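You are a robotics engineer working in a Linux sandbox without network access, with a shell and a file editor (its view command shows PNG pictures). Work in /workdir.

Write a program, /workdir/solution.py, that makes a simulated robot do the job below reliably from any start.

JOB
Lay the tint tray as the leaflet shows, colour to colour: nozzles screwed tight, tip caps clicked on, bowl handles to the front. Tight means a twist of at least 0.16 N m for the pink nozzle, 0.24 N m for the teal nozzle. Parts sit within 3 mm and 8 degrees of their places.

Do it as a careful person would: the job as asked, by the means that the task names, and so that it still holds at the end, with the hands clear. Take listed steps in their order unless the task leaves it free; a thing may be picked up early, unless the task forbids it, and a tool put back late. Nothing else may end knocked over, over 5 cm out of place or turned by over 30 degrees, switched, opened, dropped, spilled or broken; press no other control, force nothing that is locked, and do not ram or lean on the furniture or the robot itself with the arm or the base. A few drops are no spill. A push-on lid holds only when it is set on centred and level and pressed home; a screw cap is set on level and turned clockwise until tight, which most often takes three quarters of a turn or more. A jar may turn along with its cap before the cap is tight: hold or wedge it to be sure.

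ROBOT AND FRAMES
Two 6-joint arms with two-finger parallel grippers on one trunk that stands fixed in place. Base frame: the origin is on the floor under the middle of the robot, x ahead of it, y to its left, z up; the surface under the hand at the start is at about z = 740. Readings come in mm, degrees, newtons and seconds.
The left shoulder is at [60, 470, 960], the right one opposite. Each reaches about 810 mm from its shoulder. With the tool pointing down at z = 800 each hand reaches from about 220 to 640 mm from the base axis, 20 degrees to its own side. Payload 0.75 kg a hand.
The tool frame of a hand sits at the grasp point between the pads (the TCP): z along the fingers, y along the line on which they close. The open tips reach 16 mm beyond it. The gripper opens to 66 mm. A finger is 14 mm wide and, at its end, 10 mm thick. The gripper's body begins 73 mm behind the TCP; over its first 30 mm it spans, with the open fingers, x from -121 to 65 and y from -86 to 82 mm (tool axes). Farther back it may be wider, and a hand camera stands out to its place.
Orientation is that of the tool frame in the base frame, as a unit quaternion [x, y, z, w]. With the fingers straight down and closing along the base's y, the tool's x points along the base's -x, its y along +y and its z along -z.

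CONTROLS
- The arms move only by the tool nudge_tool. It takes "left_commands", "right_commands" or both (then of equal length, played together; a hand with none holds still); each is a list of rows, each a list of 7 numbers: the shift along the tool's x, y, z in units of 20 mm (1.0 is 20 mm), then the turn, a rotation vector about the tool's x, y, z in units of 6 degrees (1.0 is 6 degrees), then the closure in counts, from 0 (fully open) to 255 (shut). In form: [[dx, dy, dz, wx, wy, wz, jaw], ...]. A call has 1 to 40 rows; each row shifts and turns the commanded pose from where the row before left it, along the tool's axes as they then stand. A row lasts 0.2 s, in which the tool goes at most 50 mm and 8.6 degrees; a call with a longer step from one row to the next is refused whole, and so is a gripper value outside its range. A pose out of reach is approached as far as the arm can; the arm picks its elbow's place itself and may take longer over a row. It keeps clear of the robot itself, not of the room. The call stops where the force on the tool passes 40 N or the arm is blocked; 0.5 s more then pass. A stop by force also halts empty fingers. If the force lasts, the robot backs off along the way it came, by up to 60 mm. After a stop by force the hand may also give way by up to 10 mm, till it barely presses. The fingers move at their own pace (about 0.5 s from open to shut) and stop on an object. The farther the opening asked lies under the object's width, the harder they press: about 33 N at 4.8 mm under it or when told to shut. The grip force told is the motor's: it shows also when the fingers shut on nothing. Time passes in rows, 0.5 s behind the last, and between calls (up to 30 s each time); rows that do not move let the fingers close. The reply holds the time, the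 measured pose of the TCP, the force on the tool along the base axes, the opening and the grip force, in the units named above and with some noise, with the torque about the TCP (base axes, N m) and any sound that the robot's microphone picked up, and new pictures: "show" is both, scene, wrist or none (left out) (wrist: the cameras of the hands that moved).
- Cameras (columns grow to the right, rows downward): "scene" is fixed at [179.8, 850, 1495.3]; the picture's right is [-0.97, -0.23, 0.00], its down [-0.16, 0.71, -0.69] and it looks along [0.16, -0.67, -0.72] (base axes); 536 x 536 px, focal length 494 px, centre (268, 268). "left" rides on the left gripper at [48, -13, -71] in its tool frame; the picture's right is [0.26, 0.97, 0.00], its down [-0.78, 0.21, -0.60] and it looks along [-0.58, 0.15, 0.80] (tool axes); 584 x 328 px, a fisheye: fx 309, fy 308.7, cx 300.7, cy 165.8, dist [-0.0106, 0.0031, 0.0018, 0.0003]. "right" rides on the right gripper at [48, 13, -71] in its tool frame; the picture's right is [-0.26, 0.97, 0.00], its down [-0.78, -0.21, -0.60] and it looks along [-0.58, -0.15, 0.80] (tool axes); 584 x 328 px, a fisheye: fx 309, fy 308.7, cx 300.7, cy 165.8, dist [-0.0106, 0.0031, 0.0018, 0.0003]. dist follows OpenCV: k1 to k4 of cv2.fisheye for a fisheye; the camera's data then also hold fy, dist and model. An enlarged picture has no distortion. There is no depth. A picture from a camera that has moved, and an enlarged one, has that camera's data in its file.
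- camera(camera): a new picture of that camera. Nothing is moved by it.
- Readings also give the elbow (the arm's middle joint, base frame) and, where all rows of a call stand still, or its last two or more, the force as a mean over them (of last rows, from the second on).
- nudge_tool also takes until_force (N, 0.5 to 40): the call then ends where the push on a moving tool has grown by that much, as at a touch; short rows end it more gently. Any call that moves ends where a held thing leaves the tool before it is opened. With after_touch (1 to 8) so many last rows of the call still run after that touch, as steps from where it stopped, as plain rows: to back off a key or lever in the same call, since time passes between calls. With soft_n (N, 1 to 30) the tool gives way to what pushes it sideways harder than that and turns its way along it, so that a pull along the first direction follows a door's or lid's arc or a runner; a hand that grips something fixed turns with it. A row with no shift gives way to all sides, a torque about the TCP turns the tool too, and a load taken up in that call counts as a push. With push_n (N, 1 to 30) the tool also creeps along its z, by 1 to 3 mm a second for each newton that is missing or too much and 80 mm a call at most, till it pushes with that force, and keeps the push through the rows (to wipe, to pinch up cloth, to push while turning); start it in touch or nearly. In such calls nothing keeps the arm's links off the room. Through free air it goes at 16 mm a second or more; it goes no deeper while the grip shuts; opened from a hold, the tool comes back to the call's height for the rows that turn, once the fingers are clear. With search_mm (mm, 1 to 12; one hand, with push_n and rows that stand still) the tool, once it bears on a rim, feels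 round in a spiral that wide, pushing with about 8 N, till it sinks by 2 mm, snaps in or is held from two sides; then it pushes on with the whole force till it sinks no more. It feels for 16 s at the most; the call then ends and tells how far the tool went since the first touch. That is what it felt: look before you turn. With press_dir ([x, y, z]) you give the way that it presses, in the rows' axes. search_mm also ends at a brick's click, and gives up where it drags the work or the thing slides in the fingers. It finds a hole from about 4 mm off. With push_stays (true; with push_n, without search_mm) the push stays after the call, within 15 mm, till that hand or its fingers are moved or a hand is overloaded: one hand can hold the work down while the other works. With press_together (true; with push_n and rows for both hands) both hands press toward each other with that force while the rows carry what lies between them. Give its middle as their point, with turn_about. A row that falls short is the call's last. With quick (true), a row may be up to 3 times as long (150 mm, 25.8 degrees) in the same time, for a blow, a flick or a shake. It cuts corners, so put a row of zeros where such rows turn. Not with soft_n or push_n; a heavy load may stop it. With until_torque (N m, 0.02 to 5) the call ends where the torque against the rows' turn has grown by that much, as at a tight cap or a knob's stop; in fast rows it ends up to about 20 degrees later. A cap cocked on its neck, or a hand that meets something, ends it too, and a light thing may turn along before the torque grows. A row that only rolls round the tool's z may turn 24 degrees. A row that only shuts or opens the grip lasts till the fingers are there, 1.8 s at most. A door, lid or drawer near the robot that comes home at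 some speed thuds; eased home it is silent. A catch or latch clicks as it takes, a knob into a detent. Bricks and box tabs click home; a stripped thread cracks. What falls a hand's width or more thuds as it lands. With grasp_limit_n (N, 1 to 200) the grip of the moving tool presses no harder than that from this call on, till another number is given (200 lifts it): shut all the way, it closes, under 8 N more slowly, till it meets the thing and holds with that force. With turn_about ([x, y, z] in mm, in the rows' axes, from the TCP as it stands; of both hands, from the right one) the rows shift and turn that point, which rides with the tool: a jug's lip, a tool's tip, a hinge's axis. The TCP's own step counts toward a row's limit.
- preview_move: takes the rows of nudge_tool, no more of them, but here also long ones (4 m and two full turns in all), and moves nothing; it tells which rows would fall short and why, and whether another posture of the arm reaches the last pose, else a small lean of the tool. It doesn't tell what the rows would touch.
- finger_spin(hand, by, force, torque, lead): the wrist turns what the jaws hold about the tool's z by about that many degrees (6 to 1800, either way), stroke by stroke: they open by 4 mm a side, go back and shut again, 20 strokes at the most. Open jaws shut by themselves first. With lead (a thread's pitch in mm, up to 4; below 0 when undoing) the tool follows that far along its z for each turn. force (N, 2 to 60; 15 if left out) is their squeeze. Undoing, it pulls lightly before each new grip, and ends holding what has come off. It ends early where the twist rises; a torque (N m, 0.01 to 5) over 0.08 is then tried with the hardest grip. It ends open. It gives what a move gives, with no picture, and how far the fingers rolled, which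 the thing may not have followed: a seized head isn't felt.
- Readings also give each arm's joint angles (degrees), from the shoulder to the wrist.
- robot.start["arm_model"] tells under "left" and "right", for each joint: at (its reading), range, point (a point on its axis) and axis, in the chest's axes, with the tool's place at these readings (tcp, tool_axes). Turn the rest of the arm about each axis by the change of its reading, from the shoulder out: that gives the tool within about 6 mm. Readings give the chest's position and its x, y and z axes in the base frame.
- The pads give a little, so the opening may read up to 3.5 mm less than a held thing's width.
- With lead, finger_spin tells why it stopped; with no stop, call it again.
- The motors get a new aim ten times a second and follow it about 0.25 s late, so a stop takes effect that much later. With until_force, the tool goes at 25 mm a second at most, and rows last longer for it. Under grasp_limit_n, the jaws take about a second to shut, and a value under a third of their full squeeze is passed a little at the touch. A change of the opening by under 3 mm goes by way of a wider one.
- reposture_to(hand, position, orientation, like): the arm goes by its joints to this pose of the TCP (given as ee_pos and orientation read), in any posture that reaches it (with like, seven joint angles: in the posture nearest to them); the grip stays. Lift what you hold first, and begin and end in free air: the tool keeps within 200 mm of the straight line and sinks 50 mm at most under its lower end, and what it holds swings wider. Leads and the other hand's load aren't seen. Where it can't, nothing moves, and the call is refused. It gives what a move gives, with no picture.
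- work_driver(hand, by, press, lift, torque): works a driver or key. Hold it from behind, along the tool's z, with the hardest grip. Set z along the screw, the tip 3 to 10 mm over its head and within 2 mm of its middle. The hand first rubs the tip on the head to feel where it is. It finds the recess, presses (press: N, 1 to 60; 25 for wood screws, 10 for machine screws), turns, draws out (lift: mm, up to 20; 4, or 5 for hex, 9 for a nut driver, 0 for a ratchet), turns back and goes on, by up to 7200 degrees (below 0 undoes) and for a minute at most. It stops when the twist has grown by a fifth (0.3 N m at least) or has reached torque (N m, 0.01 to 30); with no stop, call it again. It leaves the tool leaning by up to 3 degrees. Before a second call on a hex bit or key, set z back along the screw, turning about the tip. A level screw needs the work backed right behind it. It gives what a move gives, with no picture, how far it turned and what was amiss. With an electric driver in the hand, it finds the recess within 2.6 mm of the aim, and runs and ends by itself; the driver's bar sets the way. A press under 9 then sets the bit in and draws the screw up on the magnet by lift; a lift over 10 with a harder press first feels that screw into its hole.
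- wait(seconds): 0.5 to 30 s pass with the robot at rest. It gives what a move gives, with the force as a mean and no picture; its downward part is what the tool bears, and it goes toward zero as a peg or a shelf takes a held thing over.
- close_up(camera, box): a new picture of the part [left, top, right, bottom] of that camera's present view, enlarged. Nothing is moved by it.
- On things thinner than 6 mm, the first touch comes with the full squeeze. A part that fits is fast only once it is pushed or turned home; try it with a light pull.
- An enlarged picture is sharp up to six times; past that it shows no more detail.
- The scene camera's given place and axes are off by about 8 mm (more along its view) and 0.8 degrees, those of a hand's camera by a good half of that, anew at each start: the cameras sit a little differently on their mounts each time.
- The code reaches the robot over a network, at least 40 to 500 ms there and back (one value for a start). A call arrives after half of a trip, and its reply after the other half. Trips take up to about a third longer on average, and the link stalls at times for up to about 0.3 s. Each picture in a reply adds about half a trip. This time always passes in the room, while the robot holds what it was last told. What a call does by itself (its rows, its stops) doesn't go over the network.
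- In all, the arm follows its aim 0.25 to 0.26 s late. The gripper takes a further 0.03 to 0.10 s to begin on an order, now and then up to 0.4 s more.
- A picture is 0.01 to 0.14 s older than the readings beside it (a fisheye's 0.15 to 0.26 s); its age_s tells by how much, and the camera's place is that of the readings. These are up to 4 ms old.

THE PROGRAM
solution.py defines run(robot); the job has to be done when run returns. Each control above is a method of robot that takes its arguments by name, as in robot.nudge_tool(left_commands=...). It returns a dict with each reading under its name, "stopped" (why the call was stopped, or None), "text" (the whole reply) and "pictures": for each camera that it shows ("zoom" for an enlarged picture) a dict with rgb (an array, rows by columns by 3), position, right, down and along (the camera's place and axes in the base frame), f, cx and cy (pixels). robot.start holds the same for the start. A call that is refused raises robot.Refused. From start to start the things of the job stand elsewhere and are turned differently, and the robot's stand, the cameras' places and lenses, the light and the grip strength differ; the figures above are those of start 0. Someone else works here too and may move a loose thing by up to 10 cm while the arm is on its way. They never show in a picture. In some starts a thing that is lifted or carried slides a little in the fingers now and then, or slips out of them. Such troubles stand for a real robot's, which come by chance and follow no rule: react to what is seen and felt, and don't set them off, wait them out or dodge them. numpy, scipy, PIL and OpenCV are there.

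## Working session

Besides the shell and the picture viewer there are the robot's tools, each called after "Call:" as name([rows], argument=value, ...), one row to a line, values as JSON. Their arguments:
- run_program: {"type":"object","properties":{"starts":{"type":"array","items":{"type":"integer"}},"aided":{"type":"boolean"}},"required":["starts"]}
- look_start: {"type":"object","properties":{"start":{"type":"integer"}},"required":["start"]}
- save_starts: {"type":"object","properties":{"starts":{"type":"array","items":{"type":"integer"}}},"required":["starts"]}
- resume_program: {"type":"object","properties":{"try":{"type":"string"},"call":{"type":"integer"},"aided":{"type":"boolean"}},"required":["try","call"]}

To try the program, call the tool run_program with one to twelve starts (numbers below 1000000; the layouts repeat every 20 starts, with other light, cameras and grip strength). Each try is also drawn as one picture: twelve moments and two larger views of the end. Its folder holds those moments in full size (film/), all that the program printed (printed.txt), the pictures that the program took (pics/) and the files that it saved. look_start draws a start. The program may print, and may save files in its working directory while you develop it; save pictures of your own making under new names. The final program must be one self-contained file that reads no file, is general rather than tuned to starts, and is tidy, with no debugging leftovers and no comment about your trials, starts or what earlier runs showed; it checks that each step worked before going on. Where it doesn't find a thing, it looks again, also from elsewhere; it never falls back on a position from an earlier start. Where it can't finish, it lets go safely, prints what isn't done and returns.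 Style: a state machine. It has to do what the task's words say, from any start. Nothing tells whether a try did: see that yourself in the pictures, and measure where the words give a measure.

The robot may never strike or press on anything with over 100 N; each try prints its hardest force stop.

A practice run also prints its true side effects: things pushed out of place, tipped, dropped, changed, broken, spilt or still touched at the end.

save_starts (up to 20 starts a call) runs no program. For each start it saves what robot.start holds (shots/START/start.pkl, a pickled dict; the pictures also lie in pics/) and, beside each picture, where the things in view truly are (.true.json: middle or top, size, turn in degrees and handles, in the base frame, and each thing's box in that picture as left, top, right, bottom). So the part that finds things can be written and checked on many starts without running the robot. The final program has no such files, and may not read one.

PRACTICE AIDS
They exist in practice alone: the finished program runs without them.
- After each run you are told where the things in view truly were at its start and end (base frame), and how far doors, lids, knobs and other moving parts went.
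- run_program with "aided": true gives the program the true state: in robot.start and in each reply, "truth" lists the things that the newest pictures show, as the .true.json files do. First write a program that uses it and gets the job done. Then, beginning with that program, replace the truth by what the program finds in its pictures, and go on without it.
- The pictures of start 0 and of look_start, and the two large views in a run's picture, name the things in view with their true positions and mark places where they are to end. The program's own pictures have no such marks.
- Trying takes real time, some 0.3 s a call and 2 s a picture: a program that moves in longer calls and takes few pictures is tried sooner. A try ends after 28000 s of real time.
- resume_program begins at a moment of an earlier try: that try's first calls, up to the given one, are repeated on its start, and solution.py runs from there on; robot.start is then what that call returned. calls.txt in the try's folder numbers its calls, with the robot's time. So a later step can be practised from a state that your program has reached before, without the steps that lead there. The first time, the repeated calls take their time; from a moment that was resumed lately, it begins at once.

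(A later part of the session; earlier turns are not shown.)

```bash
cd /workdir; cat src/i_find.py src/j_skills.py
```

```text
# ---------------------------------------------------------------- finding things


def find_tray(view, near, reach):
    """The tray's rough pose within `reach` of a place, from the pattern of its sockets; None if it isn't seen."""
    marks, colours = [], []
    for x, y, outer, _, _, top in SOCKETS.values():
        for colour in (PINK, TEAL):
            rim = ring(outer - 3, top - 5, x, y * colour)[::2 if outer > 20 else 8]
            middle = ring(outer - 22, FLOOR, x, y * colour)[::4] if outer > 30 else rim[:0]
            marks, colours = marks + [rim, middle], colours + [colour] * len(rim) + [-colour] * len(middle)
    tint = np.pad(cv2.GaussianBlur(view.tint, (0, 0), 4.0 * view.scale_at(near))[1:-1, 1:-1], 1)
    places = near + np.array(list(itertools.product(range(-reach, reach, 6), range(-reach, reach, 6), [0.0])))
    found = []
    for yaw in range(-30, 31, 5):
        merit = sample(tint, view.project(places[:, None] + carry(turn(z=yaw), np.concatenate(marks)))) @ colours
        found.append((merit.max(), yaw, merit.argmax()))
    merit, yaw, k = max(found)
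    return shift(*places[k]) @ turn(z=yaw) if merit > 25 else None


def find_corner(views, tray):
    """The table's near right corner: the first long, straight edges before the tray and to its right."""
    corner = []
    if len(views) < 2:
        return None
    for axis, offsets, stretch in ((0, np.arange(-104.0, -260, -1), (-340, -130)), (1, np.arange(-300.0, -520, -1), (-100, 200))):
        points = np.tile(tray[:3, 3], (len(offsets), 60, 1))
        points[..., axis] += offsets[:, None]
        points[..., 1 - axis] += np.linspace(*stretch, 60)
        slopes = []
        for view in views:
            pixels = view.project(points)
            colour = np.log(sample(view.rgb, pixels) + 15.0)
            slope = np.linalg.norm(gaussian_filter1d(colour, 1.5, axis=0, order=1), axis=2) * view.inside(pixels, 12.0)
            sharp = maximum_filter1d(slope - median_filter(slope, (21, 1)), 5, axis=0)
            slopes.append(np.percentile(sharp, 25, axis=1))
        strength = gaussian_filter1d(np.minimum(np.sort(slopes, axis=0)[-2], 0.04), 4.0)
        peaks = (strength[1:-1] > strength[:-2]) & (strength[1:-1] >= strength[2:]) & (strength[1:-1] > 0.5 * strength.max())
        if not peaks.any():
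            return None
        corner.append(tray[axis, 3] + offsets[1 + peaks.argmax()])
    return np.array(corner)


def paint(view, loops):
    """A mask of the picture's size with these convex outlines filled in turn, each with its value."""
    mask = np.zeros(view.tint.shape, np.uint8)
    for pixels, value in loops:
        cv2.fillConvexPoly(mask, cv2.convexHull((np.clip(pixels - 0.5, -2000, 2000) * 8).astype(np.int32)), value, shift=3)
    return mask


def coloured_pixels(view, pose, pieces):
    """The columns and rows in which a thing would show its colour."""
    to_camera = invert(view.pose) @ pose
    clouds = [(carry(to_camera, piece.points), int(piece.colour in (PINK, TEAL))) for piece in pieces]
    clouds.sort(key=lambda cloud: -norm(cloud[0].mean(axis=0)))
    found = cv2.findNonZero(paint(view, [(view.pixels(points), value) for points, value in clouds]))
    return np.zeros((0, 2), int) if found is None else found[:, 0]


class Blobs:
    """The patches of one colour in a view that none of the known things accounts for."""

    def __init__(self, view, colour, known):
        self.view = view
        grow = np.ones((int(2.5 * view.scale_at(view.on_level(view.size / 2, TABLE)[0])) * 2 + 1,) * 2, np.uint8)
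        taken = np.zeros(view.tint.shape, np.uint8)
        for patch in known:
            whole, *rims = [paint(view, [(pixels, 1)]) for _, pixels in patch.loops]
            taken |= whole & ~np.all(rims, axis=0) if rims else whole
        self.free = cv2.dilate(taken, grow) == 0
        _, self.labels, stats, self.middles = cv2.connectedComponentsWithStats(view.mask(colour) * self.free)
        self.areas = stats[:, cv2.CC_STAT_AREA]

    def likeness(self, pixels):
        """How well these pixels coincide with the blobs that they meet, from 0 to 1; None if few are in sight."""
        columns, rows = pixels[self.view.inside(pixels, 1.0)].T
        labels = self.labels[rows, columns][self.free[rows, columns]]
        if len(labels) < max(25, 0.45 * len(pixels)):
            return None
        shared = np.bincount(labels, minlength=len(self.areas))[1:]
        met = shared > 0.15 * np.minimum(self.areas[1:], len(labels))
        return shared[met].sum() / (len(labels) + (self.areas[1:] - shared)[met].sum())

    def guesses(self, part, room):
        """Poses in which the part would explain one of the blobs."""
        view, coloured = self.view, np.concatenate([piece.points for piece in part.pieces if piece.colour == part.colour])
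        middle = (coloured.min(axis=0) + coloured.max(axis=0)) / 2
        for label, rest in itertools.product(np.flatnonzero(self.areas[1:] > 40) + 1, part.kind.rests):
            pose = shift(z=room.ground(view.on_level(self.middles[label], TABLE + 10)[0])) @ rest
            height = carry(pose, middle)[2]
            place = view.on_level(self.middles[label], height)[0]
            if not room.on_table(place):
                continue
            outline = view.on_level(np.argwhere(self.labels == label)[::5, ::-1], height)[:, :2]
            lengthwise, found = heading(np.linalg.eigh(np.cov(outline.T))[1][:, 1]), []
            for yaw in range(0, 360, 360 if part.kind in ROUND and abs(rest[2, 2]) > 0.99 else 15):
                guess = shift(*place) @ turn(z=lengthwise + yaw) @ shift(*-carry(pose, middle)) @ pose
                pixels = coloured_pixels(view, guess, part.pieces)
                if not 0.45 < len(pixels) / self.areas[label] < 2.6:
                    break
                centre = pixels.mean(axis=0)
                likeness = self.likeness(pixels + np.round(self.middles[label] - centre).astype(int))
                found.append((likeness or 0.0, shift(*place - view.on_level(centre, height)[0]) @ guess))
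            yield from [pose for likeness, pose in sorted(found, key=lambda guess: -guess[0])[:2] if likeness > 0.5]


class Finder:
    """Finds parts wherever they stand or lie, by their colours in several views."""

    def __init__(self, room, sight):
        self.room, self.sight = room, sight

    def votes(self, part, poses, blobs):
        """The likeness in each view that has the part in sight, by view."""
        found = {}
        for k, (pose, some) in enumerate(zip(poses, blobs)):
            local = carry(invert(some.view.pose) @ pose, part.middle)
            if local[2] > 60 and some.view.inside(some.view.pixels(local), 12.0):
                found[k] = some.likeness(coloured_pixels(some.view, pose, part.pieces))
        return {k: vote for k, vote in found.items() if vote is not None}

    def best_pose(self, part, blobs):
        """How surely the part is seen, from 0 to 1, and where."""
        guesses = [(self.votes(part, [pose] * len(blobs), blobs), pose) for some in blobs for pose in some.guesses(part, self.room)]
        tried, found = [], [(0.0, None)]
        for votes, pose in sorted(guesses, key=lambda guess: -sum(vote ** 2 - 0.1 for vote in guess[0].values())):
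            ends = carry(pose, part.skin[[0, -1]] * ([0, 0, 1] if part.kind in ROUND else 1))
            if len(tried) == 5 or not votes or any(np.abs(ends - other).max() < 7 for other in tried):
                continue
            tried.append(ends)
            chosen = sorted(votes, key=votes.get)[-4:]
            part.pose = pose
            fit = self.sight.fit(part, [blobs[k].view for k in chosen], 4.0)
            part.pose = None
            poses = [fit.seen_in(chosen.index(k)) if k in chosen else fit.pose for k in range(len(blobs))]
            votes = sorted(self.votes(part, poses, blobs).values(), reverse=True)
            merit = 0.4 * np.mean((votes + [0.3, 0.3])[:2]) + 0.25 * np.mean(votes or [0.0]) + 0.35 * fit.support
            found.append((merit + 0.04 * (fit.pose[2, 2] > 0.9), fit.pose))
            note('    cand', part.name, np.array(votes), 'sup %.2f' % fit.support, carry(fit.pose, part.middle), fit.pose[:3, 2])
        return max(found, key=lambda guess: guess[0])

    def find_seated(self, part, views):
        """Gives the part its pose if it is seen in its place, turned any way."""
        fits, part.seated = [], True
        for spin in range(0, part.kind.period, 15):
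            for height in (0, 5) if part.kind in (NOZZLE, CAP) else (0,):
                part.pose = self.room.seat_of(part) @ shift(z=height) @ turn(z=spin)
                fits.append(self.sight.fit(part, views, 1.5))
        best = max(fits, key=lambda fit: fit.count)
        note('  seated?', part.name, best.count, best.support)
        part.seated = best.count >= 25 and best.support > 0.7
        part.pose = best.pose if part.seated else None

    def find(self, views):
        """Gives a pose to each part that lacks one and is seen in these views."""
        for wanted in (0.82, 0.72, 0.64):
            for colour in (PINK, TEAL):
                blobs = None
                for part in reversed(self.room.parts):
                    if part.pose is None and part.colour == colour:
                        blobs = blobs or [Blobs(view, colour, self.sight.blockers(view, None)) for view in views]
                        merit, pose = self.best_pose(part, blobs)
                        note('  find', part.name, wanted, merit)
                        if merit > wanted:
                            part.pose, blobs = pose, None
# ---------------------------------------------------------------- handling the parts

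HOPS = ((0, 0), (1, 0), (-1, 0), (0, 1), (0, -1), (2, 0), (1, 1), (1, -1), (-1, 1), (-1, -1))
THREAD = 720.0
PITCH = 3.0
TIGHT = {PINK: 0.16, TEAL: 0.24}


class Hands:
    """The skills: each one checks its own work and raises Trouble where it did not work out."""

    def __init__(self, room, sight):
        self.room, self.sight = room, sight
        self.wary = True

    def park(self, arm):
        if np.abs(arm.q - arm.home).max() > 6:
            arm.travel(arm.home)

    def go(self, arm, pose, watch=None):
        q = posture(arm.side, pose, SLACK)
        if q is None:
            raise Trouble("the %s arm can't reach there" % arm.side)
        for other in self.room.arms:
            if other is not arm:
                self.park(other)
        arm.travel(q, watch)

    def go_down(self, arm, pose):
        """Goes to a pose among the things, after a look at those round it."""
        def watch():
            view = arm.look(np.r_[pose[:2, 3], TABLE + 30] + ring(200, 0))
            if arm.load:
                self.check_grip(arm, view)
            for thing in self.room.things() if self.wary else ():
                loose = thing.grip is None and not thing.seated and thing is not self.room.rest
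                if loose and norm(thing.centre() - pose[:3, 3]) < 260 and self.sight.refit(thing, [view], 3.0).denied:
                    raise Moved("the %s is not where it was" % thing.name, thing)

        self.go(arm, pose, watch)

    def reach_for(self, arm, part, tool, gap):
        """Brings the open fingers round the part, to the pose that `tool` gives for where the part is seen."""
        planned = part.centre()

        def aim_anew(off):
            if not self.sight.refit(part, [arm.look(part.points())], off).good or norm(part.centre() - planned) > 12:
                raise Moved("the %s is not where it was" % part.name, part)

        arm.opening = gap
        self.go_down(arm, tool() @ shift(z=-BACK_OFF))
        aim_anew(3.0)
        arm.leaving_gap = gap
        arm.steer(tool() @ shift(z=-8), pace=14, across=2.0)
        aim_anew(1.5)
        arm.steer(tool())
        note('miss', arm.settle(tool(), along=1.2), DEV.pop('it', 0))

    def close_on(self, arm, part, grip, force):
        arm.set_fingers(0.0, grasp_limit_n=force)
        note('gap', arm.gap)
        if not max(grip.width - 5, 0.6) < arm.gap < grip.width + 4:
            raise Trouble("the fingers did not close on the %s" % part.name)

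    def withdraw(self, arm):
        """Lets go and backs off along the fingers."""
        arm.relax()
        arm.set_fingers(arm.leaving_gap)
        if arm.load:
            arm.load.grip = None
        arm.load = arm.leaving_gap = None
        arm.steer(arm.pose @ shift(z=-BACK_OFF), pace=16, across=2.5)

    def pick(self, part, leg):
        arm, grip = leg.arm, leg.grip

        def tool():
            return part.pose @ turn(z=leg.angle) @ grip.pose

        self.reach_for(arm, part, tool, opening(grip))
        self.close_on(arm, part, grip, 25.0)
        part.grip = invert(arm.pose) @ part.pose
        part.grip[1, 3] -= (invert(arm.pose) @ tool())[1, 3]
        arm.load, arm.hold, part.seated, part.balks = part, arm.gap, False, 0
        arm.steer(shift(z=leg.start.lift) @ arm.pose, pace=16, across=2.0)
        self.check_grip(arm, arm.look(part.points()))

    def check_grip(self, arm, view):
        if not arm.holds():
            raise Trouble("the %s has slipped out of the fingers" % arm.load.name)
        self.sight.follow_grip(arm.load, view)

    def place(self, part, leg):
        """Carries the held part to the leg's end, sets it down there and lets go."""
        arm, kind, base = leg.arm, part.kind, leg.end.base
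        place = leg.end.local @ turn(z=leg.spin)
        sink, aside, snaps = kind.sink if leg.end.socketed else 0.0, np.zeros(3), arm.snaps

        def tool(height):
            return shift(*aside) @ base.pose @ shift(z=height) @ place @ invert(part.grip)

        def make_sure():
            q = posture(arm.side, tool(0.0), SLACK)
            if q is None or self.room.space(arm, [base] * (base.kind is not None)).clearance(q, arm.gap) < -2.0:
                raise Trouble("the %s sits askew in the fingers" % part.name)

        def hover(height, off):
            view = arm.look(np.r_[part.points(), part.points(base.pose @ place)], 110.0)
            self.check_grip(arm, view)
            if off > 1 or base is self.room.tray:
                self.find_tray(arm, off)
            self.sight.refit(base, [view], 0.5)
            make_sure()
            arm.steer(tool(height), part.grip[:3, 3], pace=12)
            note('miss', arm.settle(tool(height), part.grip[:3, 3], across=off / 2), DEV.pop('it', 0))

        make_sure()
        self.go_down(arm, tool(leg.end.lift))
        hover(sink + 10.0, 2.5)
        ray = unit((part.pose[:3, 3] - (arm.pose @ arm.mount)[:3, 3]) * [1, 1, 0])
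        for ahead, left in HOPS:
            aside = (ray * (ahead + 0.4 * (kind is NOZZLE)) + np.cross(UP, ray) * left) * kind.play
            hover(sink + 4.0, 1.0)
            height = self.lower(arm, tool, sink)
            note('HOP', ahead, left, 'height', height)
            if height < max(sink - 5.0, 4.0):
                break
            arm.relax()
            arm.slide(tool(sink + 7.0))
        else:
            raise Trouble("the %s does not go into its place" % part.name)
        if kind is CAP and sink:
            self.click_on(arm, snaps)
        self.withdraw(arm)
        part.pose, part.seated = base.pose @ shift(z=height * (kind is NOZZLE)) @ place, leg.end.socketed
        self.find_tray(arm, 1.5)
        if not self.sight.refit(part, [arm.look(part.points())], 1.0).good:
            raise Moved("the %s is not seen where it was put" % part.name, part)

    def lift_out(self, arm):
        """Lifts the held part straight up, out of whatever it may be in."""
        arm.relax()
        rise = min(arm.load.kind.sink + 12.0, CRUISE - arm.load.points()[:, 2].min())
        if rise > 0:
            arm.steer(shift(z=rise) @ arm.pose, pace=12, across=2.0)

    def give_up(self, arm):
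        """Lets go of whatever the hand has, once that bears on something."""
        if arm.holds():
            arm.steer(shift(z=TABLE - arm.load.points()[:, 2].min()) @ arm.pose, pace=5.0, give=4.0)
        if arm.leaving_gap is not None:
            self.withdraw(arm)

    def find_tray(self, arm, off):
        """Brings the tray's pose up to date, where the hand camera has it in sight."""
        tray = self.room.tray
        if self.sight.refit(tray, [arm.look(carry(tray.pose, TRAY_CORNERS))], off).denied:
            raise Moved("the tray is not where it was", tray)

    def click_on(self, arm, snaps):
        for force in (9.0, 15.0, 22.0):
            if arm.snaps == snaps:
                arm.push(-UP * force)
        if arm.snaps == snaps:
            raise Trouble("the %s does not click on" % arm.load.name)

    def lower(self, arm, tool, sink):
        """Lets the held part down till it bears on something; returns how high over its place that is."""
        foot = arm.load.grip[:3, 3]
        if sink and arm.steer(tool(sink - 5.0), foot, pace=3.0, across=0.9, give=3.5) < 3.0 and sink > 16:
            arm.steer(tool(3.0), foot, pace=6.0, across=2.5, give=4.5)
        arm.push(-UP * 3.0)
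        return -arm.miss(tool(0.0), foot)[2]

    def screw(self, nozzle):
        """Screws the nozzle down stroke by stroke, then tight, with the bottle tilted so that it wedges in its well."""
        plan = plan_screwing(self.room, nozzle)
        if plan is None:
            raise Trouble("no hand can turn the %s" % nozzle.name)
        arm, grip, angles, (wedge_angle, way) = plan
        note('SCREW', arm.side, NOZZLE.grips.index(grip), angles, wedge_angle, way)
        seat = self.room.seat_of(nozzle)[2, 3]

        def path(*stops):
            postures = postures_for(arm.side, np.array([screwing_pose(nozzle, grip, *stop) for stop in stops]))
            if not within_range(postures, SLACK).all():
                raise Trouble("the %s arm can't turn so far" % arm.side)
            return list(postures)

        def regrip(start, end):
            arm.relax()
            arm.set_fingers(SCREWING_GAP)
            arm.follow(path(*[(angle,) for angle in np.linspace(start, end, int(abs(end - start) / 8) + 2)]))
            arm.settle(screwing_pose(nozzle, grip, end), across=1.0, along=1.5)
            self.close_on(arm, nozzle, grip, 200.0)

        self.reach_for(arm, nozzle, lambda: screwing_pose(nozzle, grip, angles[0]), SCREWING_GAP)
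        self.close_on(arm, nozzle, grip, 200.0)
        span = angles[-1] - angles[0]
        count = int(1.05 * THREAD / span) + 1
        for stroke in range(count):
            nozzle.pose[2, 3] = max(seat, nozzle.pose[2, 3] - PITCH * span / 360)
            arm.follow(path(*[(angle,) for angle in np.linspace(angles[0], angles[-1], span // 7 + 1)]), arm.pressure(-UP * 8.0))
            dev_log(arm, nozzle, 'stroke')
            regrip(angles[-1], angles[0] if stroke < count - 1 else wedge_angle)
        firm, level = 0, 0
        for stroke in range(10):
            tilt, side, down = WEDGES[level]
            extra = arm.pressure(carry(turn(z=way), [side, 0.0, -down]))
            arm.follow(path(*[(wedge_angle, part, way) for part in np.linspace(1, tilt, 8)]), extra)
            dev_log(arm, nozzle, 'wedged')
            before = arm.pose
            stopped = arm.twist(path(*[(wedge_angle + more, tilt, way) for more in range(2, WEDGE_TURN + 1, 2)]), extra, TIGHT[nozzle.colour] + 0.08)
            went = norm(turn_of(arm.pose @ invert(before)))
            dev_log(arm, nozzle, 'twisted', level, stopped, went)
            arm.follow(path(*[(wedge_angle + went, part, way) for part in np.linspace(tilt, 0, 6)]), arm.pressure(-UP * 5.0))
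            firm, level = firm + stopped, min(level + (not stopped and stroke > 0), len(WEDGES) - 1)
            if firm == 2:
                break
            regrip(wedge_angle + went, wedge_angle)
        self.withdraw(arm)
        self.find_tray(arm, 2.5)
        self.sight.refit(nozzle, [arm.look(nozzle.points())], 1.0)
        note('screwed', firm, nozzle.pose[2, 3] - self.room.seat_of(nozzle)[2, 3])
        if firm < 2:
            raise Trouble("the %s does not get tight" % nozzle.name)
```

```bash
cd /workdir; cat src/k_scout.py src/l_job.py; cat exp/harness.py exp/common.py exp/z1.py
```

```text
# ---------------------------------------------------------------- looking round the table

WORK_AREA = np.array([390.0, 130.0, TABLE])


class Scout:
    """Takes the hand cameras round the table. Each tour is made from other places than the one before."""

    def __init__(self, room, sight, hands):
        self.room, self.sight, self.hands = room, sight, hands
        self.finder = Finder(room, sight)
        self.tours = 0

    def tour(self, arm, postures, count, key=None):
        """Stops the arm in so many of these postures, as unlike each other as may be."""
        self.tours += 1
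        first = 7 * self.tours % max(len(postures), 1)
        stops = spread_out(postures[first:] + postures[:first], count, key or (lambda q: (forward(arm.side, q) @ arm.mount)[:3, 3]))
        for q in sorted(stops, key=lambda q: q[5], reverse=bool(arm.q[5] > 0)):
            self.hands.go(arm, forward(arm.side, q))
            yield

    def views_of(self, target, radius, count=2):
        """Pictures of the ground round the target, taken by the arm that has it handiest."""
        for arm in sorted(self.room.arms, key=lambda arm: norm(target - SHOULDER[arm.side])):
            postures = list(self.sight.viewpoints(arm, target, np.array([1.45, 1.7, 2.0]) * radius, (-30, -10, 10, 30)))
            if len(postures) > 3:
                break
        easiest = min(map(strain, postures), default=0.0)
        postures = [q for q in postures if strain(q) < easiest + 0.5]
        return [arm.look(target + ring(radius, 0), doubt=1.5) for _ in self.tour(arm, postures, count)]

    def find_tray(self):
        """Looks for the tray from well above the table."""
        arm = self.room.arms[0]
        postures = [q for q in self.sight.viewpoints(arm, WORK_AREA, (400, 450), (-20, 0)) if forward(arm.side, q)[1, 3] > 150]
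        for _ in self.tour(arm, postures, 5):
            pose = find_tray(arm.look(WORK_AREA + ring(300, 0)), WORK_AREA, 220)
            if pose is not None:
                self.room.move(self.room.tray, pose)
                return
        raise Trouble("the tray is not to be seen")

    def calibrate(self, arm):
        """Sights the tray from many postures, which tell the arm's offsets."""
        postures = list(self.sight.viewpoints(arm, carry(self.room.tray.pose, [10, 0, 20]), (270, 330, 390), (-20, 0, 20, 40)))
        for count in (7, 4, 4):
            for _ in self.tour(arm, postures, count, lambda q: q / [20, 20, 20, 30, 25, 70]):
                self.sight.sight_tray(arm)
            if len(arm.sightings) >= 6:
                self.sight.calibrate()
                note('calibrated', arm.side, len(arm.sightings), arm.offset, versus(self.room.tray))
                return
        raise Trouble("the %s hand does not see the tray well" % arm.side)

    def find_corner(self):
        """Looks for the corner of the table, beside which the shelf stands."""
        arm, target = self.room.arms[0], self.room.tray.pose[:3, 3] + [-60, -300, 0]
        postures = [q for q in self.sight.viewpoints(arm, target, (380, 440, 500), (-20, 0, 20, 35))
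                    if (forward(arm.side, q) @ arm.mount)[0, 3] > max(target[0] - 80, 220)]
        corner = find_corner([arm.look(target + ring(240, 0)) for _ in self.tour(arm, postures, 3)], self.room.tray.pose)
        note('corner', len(postures), corner)
        if corner is None:
            raise Trouble("the corner of the table is not to be seen")
        self.room.corner = corner

    def survey(self):
        """Looks all round the tray for the parts whose place is not known."""
        targets = [carry(self.room.tray.pose @ turn(z=angle), [270, 0, 15]) for angle in (-100, -50, 0, 50, 100)]
        self.finder.find([view for target in targets for view in self.views_of(target, 210.0)])

    def look_again(self, place):
        """Looks round this place: follows the things that have moved a little and searches for those that are gone."""
        room, sight = self.room, self.sight
        views = self.views_of(np.r_[place[:2], TABLE + 15], 180.0, 3)
        if sight.refit(room.tray, views, 3.0).denied:
            self.find_tray()
            sight.refit(room.tray, self.views_of(room.tray.centre(), 180.0, 2), 6.0)
        for part in room.parts:
            if part.pose is not None and part.grip is None:
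                fit = sight.refit(part, views, 3.0)
                if fit.denied or fit.expected.sum() >= 16 and fit.support < 0.55 and not part.seated:
                    room.forget(part)
        self.finder.find(views)
        for part in room.parts:
            if part.pose is None and room.base_of(part).pose is not None:
                self.finder.find_seated(part, views)
# ---------------------------------------------------------------- the job

PATIENCE = 12
SPIN_LIMIT = 5.5


class Job:
    """The state machine: each state is a method that returns the next one. Trouble leads to `recover`."""

    def __init__(self, robot):
        self.robot, self.room = robot, Room()
        self.room.arms = [Arm(robot, side, self.room) for side in ("left", "right")]
        self.sight = Sight(self.room)
        self.hands = Hands(self.room, self.sight)
        self.scout = Scout(self.room, self.sight, self.hands)
        self.part = self.leg = self.trouble_spot = None
        self.ready = self.reviewed = False
        self.unweighed = [part for part in self.room.parts if part.kind is BRUSH]
        self.tries, self.troubles = collections.Counter(), collections.Counter()

    def run(self, state):
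        while state:
            note('STATE', state.__name__, self.part and self.part.name)
            try:
                state = state()
            except (Trouble, self.robot.Refused) as trouble:
                note('TROUBLE', trouble)
                print("Trouble:", trouble)
                self.blame(trouble, state)
                state = self.recover if sum(self.troubles.values()) < 2 * PATIENCE else self.finish

    def blame(self, trouble, state):
        """Notes where the trouble was, and holds it against the grip that led to it."""
        self.troubles[self.part] += 1
        thing = trouble.thing if isinstance(trouble, Moved) else self.part
        if thing is not None and thing.pose is not None:
            self.trouble_spot = thing.centre()
        if state in (self.pick, self.place) and not (isinstance(trouble, Moved) and self.troubles[self.part] < 2):
            self.part.penalties[self.leg.arm, self.leg.grip] += 1.0
            self.part.balks += state == self.place

    def get_ready(self):
        room, scout = self.room, self.scout
        for arm in room.arms:
            arm.take_over()
            arm.sightings.clear()
        scout.find_tray()
        room.corner = room.tray.pose[:2, 3] - [170, 300]
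        scout.calibrate(room.arms[0])
        scout.find_corner()
        scout.calibrate(room.arms[1])
        scout.survey()
        self.ready = True
        return self.choose

    def choose(self):
        """Takes up the first part of the leaflet that is not done."""
        room = self.room
        checkpoint(self, 'choose')
        room.place_rest()
        open_parts = [part for part in room.parts if not part.done and self.tries[part] < PATIENCE]
        self.hands.wary = self.troubles[self.part] < 3
        for arm in room.arms:
            if arm.load:
                self.part = arm.load
                return self.plan
        for part in open_parts:
            if part.pose is None:
                self.part = part
                return self.search
        if self.unweighed:
            self.part = self.unweighed[0]
            return self.plan
        for kind in LEAFLET:
            parts = [part for part in open_parts if part.kind is kind and (room.base_of(part).done or room.base_of(part) is room.tray)]
            if parts:
                self.part = self.part if self.part in parts else best_first(room, parts)
                return self.screw if kind is NOZZLE and self.part.seated else self.plan
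        return self.finish if self.reviewed else self.review

    def search(self):
        self.tries[self.part] += 3
        self.scout.survey()
        if self.part.pose is None:
            self.scout.look_again(self.room.tray.centre())
        return self.choose

    def plan(self):
        """Settles on the next carrying of the part."""
        room, part = self.room, self.part
        way, held = [], part.grip is not None
        if part in self.unweighed:
            way = plan_ahead(room, part) if part.pose is not None and self.tries[part] < PATIENCE / 2 else []
            if not way and not held:
                self.unweighed.remove(part)
                return self.choose
        elif self.tries[part] < PATIENCE:
            way = Planner(room, part).way_to_place()
        if held and not way:
            way = Planner(room, part).way_down()
        self.tries[part] += 1 if way else PATIENCE / 2
        note('PLAN', part.name, [(l.arm.side, (part.kind.grips + [l.grip]).index(l.grip), l.angle, round(float(l.cost), 1), 'F' if l.end.final else carry(l.end.local, part.middle).round()) for l in way])
        if not way:
            raise Trouble("there is no way to carry the %s" % part.name)
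        self.leg = way[0]
        return self.place if held else self.pick

    def pick(self):
        self.hands.pick(self.part, self.leg)
        return self.place

    def place(self):
        self.hands.place(self.part, self.leg)
        self.part.done = self.leg.end.final and self.part.kind is not NOZZLE and abs(self.room.spin_error(self.part)) < SPIN_LIMIT
        note('placed', self.part.name, self.part.done, self.room.spin_error(self.part))
        return self.choose

    def screw(self):
        self.tries[self.part] += 2
        self.hands.screw(self.part)
        self.part.done = True
        return self.choose

    def recover(self):
        """Gets the hands out of what went wrong, and looks at the place anew."""
        room = self.room
        for arm in room.arms:
            if arm.holds():
                self.hands.lift_out(arm)
            elif arm.leaving_gap is not None:
                if arm.load:
                    room.forget(arm.load)
                    arm.load = None
                self.hands.withdraw(arm)
        if not self.ready:
            return self.get_ready
        if self.trouble_spot is not None:
            spot, self.trouble_spot = self.trouble_spot, None
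            self.scout.look_again(spot)
        self.judge([self.part])
        return self.choose

    def judge(self, parts):
        """Tells by their poses whether these parts are in their places; nozzles and caps have to be felt as well."""
        for part in parts:
            if part is not None and part.seated and part.kind not in (NOZZLE, CAP):
                there = norm(part.pose[:3, 3] - self.room.seat_of(part)[:3, 3]) < 6.0
                part.done = there and abs(self.room.spin_error(part)) < SPIN_LIMIT

    def review(self):
        """Looks at the whole tray once more."""
        before = [part.done for part in self.room.parts]
        self.scout.look_again(self.room.tray.centre())
        self.judge(self.room.parts)
        note('review', [(part.name, round(self.room.spin_error(part), 1)) for part in self.room.parts if part.seated and part.kind not in ROUND])
        self.reviewed = before == [part.done for part in self.room.parts]
        return self.choose

    def finish(self):
        for arm in self.room.arms:
            for action in (self.hands.give_up, self.hands.park):
                with contextlib.suppress(Trouble, self.robot.Refused):
                    action(arm)
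        left = [part.name for part in self.room.parts if not part.done]
        print("Not done: " + ", ".join(left) if left else "The tray is laid.")


def run(robot):
    job = Job(robot)
    job.run(job.get_ready)


# ================================================================ DEV HARNESS
import sys, pickle, time, base64, zlib, traceback, builtins
np.set_printoptions(precision=2,suppress=True,linewidth=190)
LOG=[];DEV=dict(calls=0,truth={},t=0.0,checkpoints={},cpu=time.process_time())
NOTES=[]
def note(*a): NOTES.append(' '.join(['[%d %.0fs]'%(DEV['calls'],DEV['t'])]+[('%.2f'%v if isinstance(v,(float,np.floating)) else str(v)) for v in a]))
class Logged:
    def __init__(s,robot):
        s.r=robot;s.Refused=robot.Refused;s.start=dict(robot.start);s._truth(robot.start)
    def _truth(s,r):
        if r.get('truth'):
            for t in r['truth']: DEV['truth'][t['name']]=dict(t,call=DEV['calls'])
    def __getattr__(s,name):
        def call(**k):
            DEV['calls']+=1
            r=getattr(s.r,name)(**k);s._truth(r);DEV['t']=r.get('time_s',DEV['t'])
            e=dict(tag='call',n=DEV['calls'],name=name,args={a:b for a,b in k.items() if 'commands' not in a},reply={a:b for a,b in r.items() if a not in('pictures','truth','text')})
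            extra=[l for l in r['text'].split('\n') if l.strip() and not l.startswith(('left_','right_','time_s','chest','stops so far')) and 'joints allow a turn' not in l and name!='close_up']
            if extra: e['extra']=extra;note('   text:',' | '.join(extra)[:400])
            LOG.append(e);return r
        return call
TN={'bottle':'banded bottle','tube':'tint tube','brush':'colour brush','bowl':'colour bowl','nozzle':'nozzle','tip cap':'tip cap'}
def tname(p): return p.name[:5]+TN[p.kind.name] if p.kind else {'tray':'tint tray'}.get(p.name,p.name)
def tpose(n,t):
    c=np.array(t['centre'],float)
    if 'tube' in n: return shift(*c)@turn(z=t['yaw']-90)@turn(y=95)@shift(z=-60)
    if 'colour brush' in n: return shift(c[0],c[1],753.5)@turn(z=t['yaw']+(90 if 'pink' in n else -90))@turn(y=90)@shift(z=-95)
    if 'bowl' in n: return shift(c[0],c[1],740)@turn(z=t['yaw'])@shift(x=-14.5)
    if 'tray' in n or 'rest' in n: return shift(c[0],c[1],740)@turn(z=t['yaw']+90)
    return shift(c[0],c[1],740)
def versus(thing):
    t=DEV['truth'].get(tname(thing))
    if not t or DEV['calls']-t['call']>0 or thing.pose is None: return ''
    mid=thing.centre() if thing.name!='tray' else carry(thing.pose,[0,0,26])
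    return 'err %s tilt true %s mine %.1f'%(mid-np.array(t['centre']),t.get('tilt'),angle_between(thing.pose[:3,2],UP))
_look=Arm.look
def look(s,*a,**k):
    v=_look(s,*a,**k);v.n=DEV['calls']
    LOG.append(dict(tag='view',n=v.n,side=s.side,png=cv2.imencode('.png',v.rgb)[1].tobytes(),pose=v.pose.copy(),f=v.focal[0],c=v.centre,state=state(s.room),truth={n:t for n,t in DEV['truth'].items() if t['call']==v.n}));return v
Arm.look=look
_refit=Sight.refit;_fit=Sight.fit
def fit(s,thing,views,*a,**k):
    DEV['fit']=f=_fit(s,thing,views,*a,**k);LOG.append(dict(tag='fit',name=thing.name,views=[getattr(v,'n',None) for v in views],before=thing.pose.copy(),pose=f.pose,count=f.count,support=f.support));return f
def refit(s,thing,views,*a,**k):
    b=thing.pose.copy();r=_refit(s,thing,views,*a,**k);f=DEV['fit']
    note('  fit',thing.name,'OK' if r.good else 'DENIED' if r.denied else 'weak','n',f.found,'sup %.2f'%f.support,'moved',carry(f.pose,thing.middle)-carry(b,thing.middle),'%.1fdeg'%norm(turn_of(f.pose@invert(b))),'doubt %.1f'%f.doubt_at([0,0,0]),versus(thing));return r
Sight.fit=fit;Sight.refit=refit
_send=Arm.send
def send(s,goals,**k):
    try: _send(s,goals,**k)
    finally: LOG.append(dict(tag='send',n=DEV['calls'],side=s.side,rows=len(goals),aimed=s.aimed.copy(),angles=s.angles.copy(),edge=usual_lag(s.side,s.q)+s.trim,pose=s.pose.copy(),gap=s.gap,by=sys._getframe(2).f_code.co_name))
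Arm.send=send
PLAINTYPES=(int,float,bool,str,type(None),np.ndarray,np.floating,np.bool_)
def state(room):
    plain=lambda o,skip:{k:(v.copy() if isinstance(v,np.ndarray) else v) for k,v in vars(o).items() if isinstance(v,PLAINTYPES) and k not in skip}
    return dict(corner=room.corner,things={t.name:plain(t,('skin','middle','kind')) for t in [room.tray,room.rest]+room.parts},
        arms={a.side:dict(plain(a,('load',)),load=a.load and a.load.name) for a in room.arms})
def checkpoint(job,name):
    name+=' '+str(job.part and job.part.name)
    DEV['checkpoints'][DEV['calls']]=dict(state(job.room),name=name,lens=DEV['lens'],truth=dict(DEV['truth']),calls=DEV['calls'],tours=job.scout.tours,part=job.part and job.part.name,unweighed=[p.name for p in job.unweighed])
def restore(job,c):
    room=job.room;room.corner=c['corner'];by={t.name:t for t in [room.tray,room.rest]+room.parts}
    for n,d in c['things'].items(): vars(by[n]).update(d)
    for a in room.arms:
        vars(a).update(c['arms'][a.side]);a.load=a.load and by[a.load]
    job.scout.tours=c['tours'];job.part=by.get(c['part']);job.ready=True;job.unweighed=[by[n] for n in c['unweighed']]
def harness(robot,work):
    c=pickle.loads(zlib.decompress(base64.b64decode(RESUME))) if RESUME else None
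    r=Logged(robot)
    if c:
        DEV['calls']=c['calls'];DEV['truth']=dict(c['truth']);r.start=dict(c['arms']['left']['reply0'],pictures=c['lens']) if 0 else dict(r.start,pictures=c['lens'])
        if 'left_ee_pos' not in r.start: r.start=dict(r.wait(seconds=0.5),pictures=c['lens'])
    DEV['lens']={s:dict(p,rgb=np.zeros_like(p['rgb'])) for s,p in r.start['pictures'].items()}
    try: work(r,c)
    except Exception as e: note(traceback.format_exc());print('CRASH',repr(e)[:200])
    finally:
        note('END cpu %.0f'%(time.process_time()-DEV['cpu']));open('notes.txt','w').write('\n'.join(NOTES)+'\n');pickle.dump(LOG,open('log.pkl','wb'));pickle.dump(DEV['checkpoints'],open('checkpoints.pkl','wb'))
def tr(*names):
    return ' | '.join('%s %s yaw %s tilt %s'%(n,DEV['truth'][n]['centre'],DEV['truth'][n].get('yaw'),DEV['truth'][n].get('tilt')) for n in names if n in DEV['truth'] and DEV['truth'][n]['call']==DEV['calls'])
def run(robot): harness(robot,work)
def dev_log(arm,part,*a):
    T=DEV['truth']
    if not T: return
    arm.look(part.points(),60);n,b=T[part.name],T[part.name[:5]+'banded bottle']
    note(*a,'tz %.2f F'%arm.torque[2],arm.force.round(),'noz',n['centre'],n['tilt'],'bot',b['yaw'],b['tilt'],'rel',wrap(n['yaw']-b['yaw']),'tray',T.get('tint tray',{}).get('centre'))
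def work(robot,c):
    job=Job(robot)
    if c: restore(job,c)
    job.run(job.get_ready if not c else job.choose)
```

```bash
cd /workdir; cp -r src src_ctx8; cat p1.py p5.py; grep -h "text:" runs/033*/notes.txt | sed 's/^\[[^]]*\] *text: //; s/[-0-9.]\+/N/g' | cut -c1-170 | sort | uniq -c | sort -rn | head -20; grep -h -B1 "snap" runs/033*/notes.txt | cut -c1-150 | head -30
```

```text
import sys,time,os,numpy as np,lib0 as S
from lay import *
import dbg
WHY=os.environ.get('WHY','').split(',');ONLY=os.environ.get('ONLY')
def show(room,p,l):
    m=S.carry(S.invert(room.tray.pose)@l.end.pose,p.middle)
    return '%s%d%s'%(l.arm.side[0],p.kind.grips.index(l.grip),'' if 0 else '>s' if l.end.socketed else '>%d,%d,%d'%tuple(m))
def put(p,l): p.pose=l.end.pose@S.turn(z=l.spin);p.seated=l.end.socketed
for st in map(int,sys.argv[1:]):
    room=build(S,st);t=time.time();out=[]
    for p in room.parts:
        if p.kind is S.BRUSH and (not ONLY or 'brush' in ONLY):
            for l in S.plan_ahead(room,p):
                out.append('[%s %s %.0f]'%(p.name[0],show(room,p,l),l.cost));put(p,l)
    for kind in S.LEAFLET:
        todo=[p for p in room.parts if p.kind is kind];skip=ONLY and kind.name not in ONLY;skip or out.append('|'+kind.name[:3])
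        while todo:
            p=todo[0] if skip else S.best_first(room,todo);todo.remove(p)
            if p.name in WHY: print(p.name,'here',p.centre().round());dbg.station(S,room,p,p.pose);os.environ.get('GOAL') and dbg.station(S,room,p,room.seat_of(p),range(p.kind.spin,360,p.kind.period),True)
            if not skip:
                P=S.Planner(room,p);w=P.way_to_place()
                c='%.1f'%w[0].cost if w else 'FAIL(%d,%d)'%tuple(np.isfinite(P.costs[:2]).sum(axis=(1,2)))
                out.append(p.name[0]+':'+c+('('+' '.join(show(room,p,l) for l in w)+')' if len(w)>1 else ''))
            p.pose=room.seat_of(p)@S.turn(z=p.kind.spin);p.seated=p.done=True
    print(st,*out,'%.0fs'%(time.time()-t),flush=True)
import sys,numpy as np,lib0 as S,dbg,ck,lay,itertools
S.JOINT_LOW[2]=14;S.JOINT_LOW[4]=6
def dense(room,p,heights,leans,angles,pasts,gapf,top=5,back=(45,0)):
    for arm in room.arms:
        sp=room.space(arm,[p],True);C=list(itertools.product(heights,leans,angles,pasts))
        T=np.array([p.pose@S.turn(z=a)@S.pointing((0,0,h),0,l)@S.shift(-4,0,pa-S.FINGERTIP) for h,l,a,pa in C]);res=[]
        Q=S.postures_for(arm.side,np.stack([T,S.shift(z=back[1])@T@S.shift(z=-back[0]),S.shift(z=32)@T]))
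        ok=(S.within_range(Q)&(np.abs(Q-Q[0]).max(-1)<60)).all(0)&(T[:,2,2]<.1)
        for k in np.flatnonzero(ok):
            g=gapf(*C[k]);c=min(sp.clearance(q,g) for q in Q[:,k]);res.append((round(c,1),k))
        res.sort(reverse=True);good=[r for r in res if r[0]>0]
        out=['%s %s st%.1f%s'%(c,C[k],S.strain(Q[:,k]).max(),'' if c>0 else ' '+min(dbg.why(S,room,arm,q,gapf(*C[k]),[p]) for q in Q[:,k])[1]) for c,k in res[:top if good else 1]]
        if res: print('  ',arm.side,len(res),len(good),' | '.join(out))
        if good: print('      h',sorted({C[k][0] for _,k in good}),'lean',sorted({C[k][1] for _,k in good}),'ang',sorted({C[k][2] for _,k in good}))
LE=[s*l for l in range(30,151,10) for s in(1,-1)]
if sys.argv[1]=='brush':
  for st in (3,13,14,7,12):
    room=lay.build(S,st);p=room.part(S.BRUSH,S.TEAL);room.part(S.BRUSH,S.PINK).pose=None;print(st,p.centre().round(),p.pose[:3,2].round(2))
    dense(room,p,(15,30,45,85,96,110,120,130,158),LE,[a+b for a in(0,180) for b in range(-40,41,10)],(2,4),lambda h,l,a,pa:{120:22,130:26,158:50}.get(h,18),3)
if sys.argv[1]=='bottle':
  for st in (1,15,10,18,11):
    room=lay.build(S,st);p=room.part(S.BOTTLE,S.PINK);print(st,p.centre().round())
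    for back in ((45,0),(0,35)): dense(room,p,(45,72,108),[s*l for l in range(50,96,5) for s in(1,-1)],range(0,360,5),(1,5),lambda h,l,a,pa:38 if h>100 else 58,2,back)
if sys.argv[1]=='tube':
  for run,call in (('033_start0',784),('033_start9',768)):
    room,by,c=ck.room_at(S,run,call);p=by['pink tube'];print(run)
    dense(room,p,(11,45,66,85),LE,[a+b for a in(0,180) for b in range(-45,46,15)],(1,3.5),lambda h,l,a,pa:{11:18,45:27,66:30,85:33}[h]+11,4)
     22 stopped in row N (left hand): the torque grew by the amount asked; the commanded pose is now the measured one
     11 heard: snap
      8 stopped in row N (left hand): the force on the tool passed its limit at N N (the readings are from after the stop); the commanded pose is now the measured one
      1 stopped in row N (left hand): the held thing left the tool; the commanded pose is now the measured one
      1 heard: thud, thud | stopped in row N (left hand): the held thing left the tool; the commanded pose is now the measured one
[552 950s] HOP 0 0 height -1.51
[553 952s]    text: heard: snap
--
[618 1032s] HOP 1 0 height -1.01
[619 1034s]    text: heard: snap
--
[323 661s] pushed [10.5 13.7 10.6] [480.54  89.07 905.93]
[325 665s]    text: heard: snap
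--
[480 814s] HOP 0 0 height 0.57
[481 817s]    text: heard: snap
--
[526 870s] HOP 0 0 height 0.72
[527 873s]    text: heard: snap
--
[553 914s] pushed [ 0.9 -1.7 18. ] [443.52  74.55 906.59]
[555 917s]    text: heard: snap
--
[608 984s] HOP 0 0 height 0.11
[609 987s]    text: heard: snap
--
[470 781s] HOP 0 0 height -0.05
[471 783s]    text: heard: snap
--
[760 1539s] pushed [ 3.4 -0.9 13.5] [377.49 240.9  904.5 ]
[761 1540s]    text: heard: snap
--
[508 932s] HOP 0 0 height -0.27
[509 934s]    text: heard: snap
--
```

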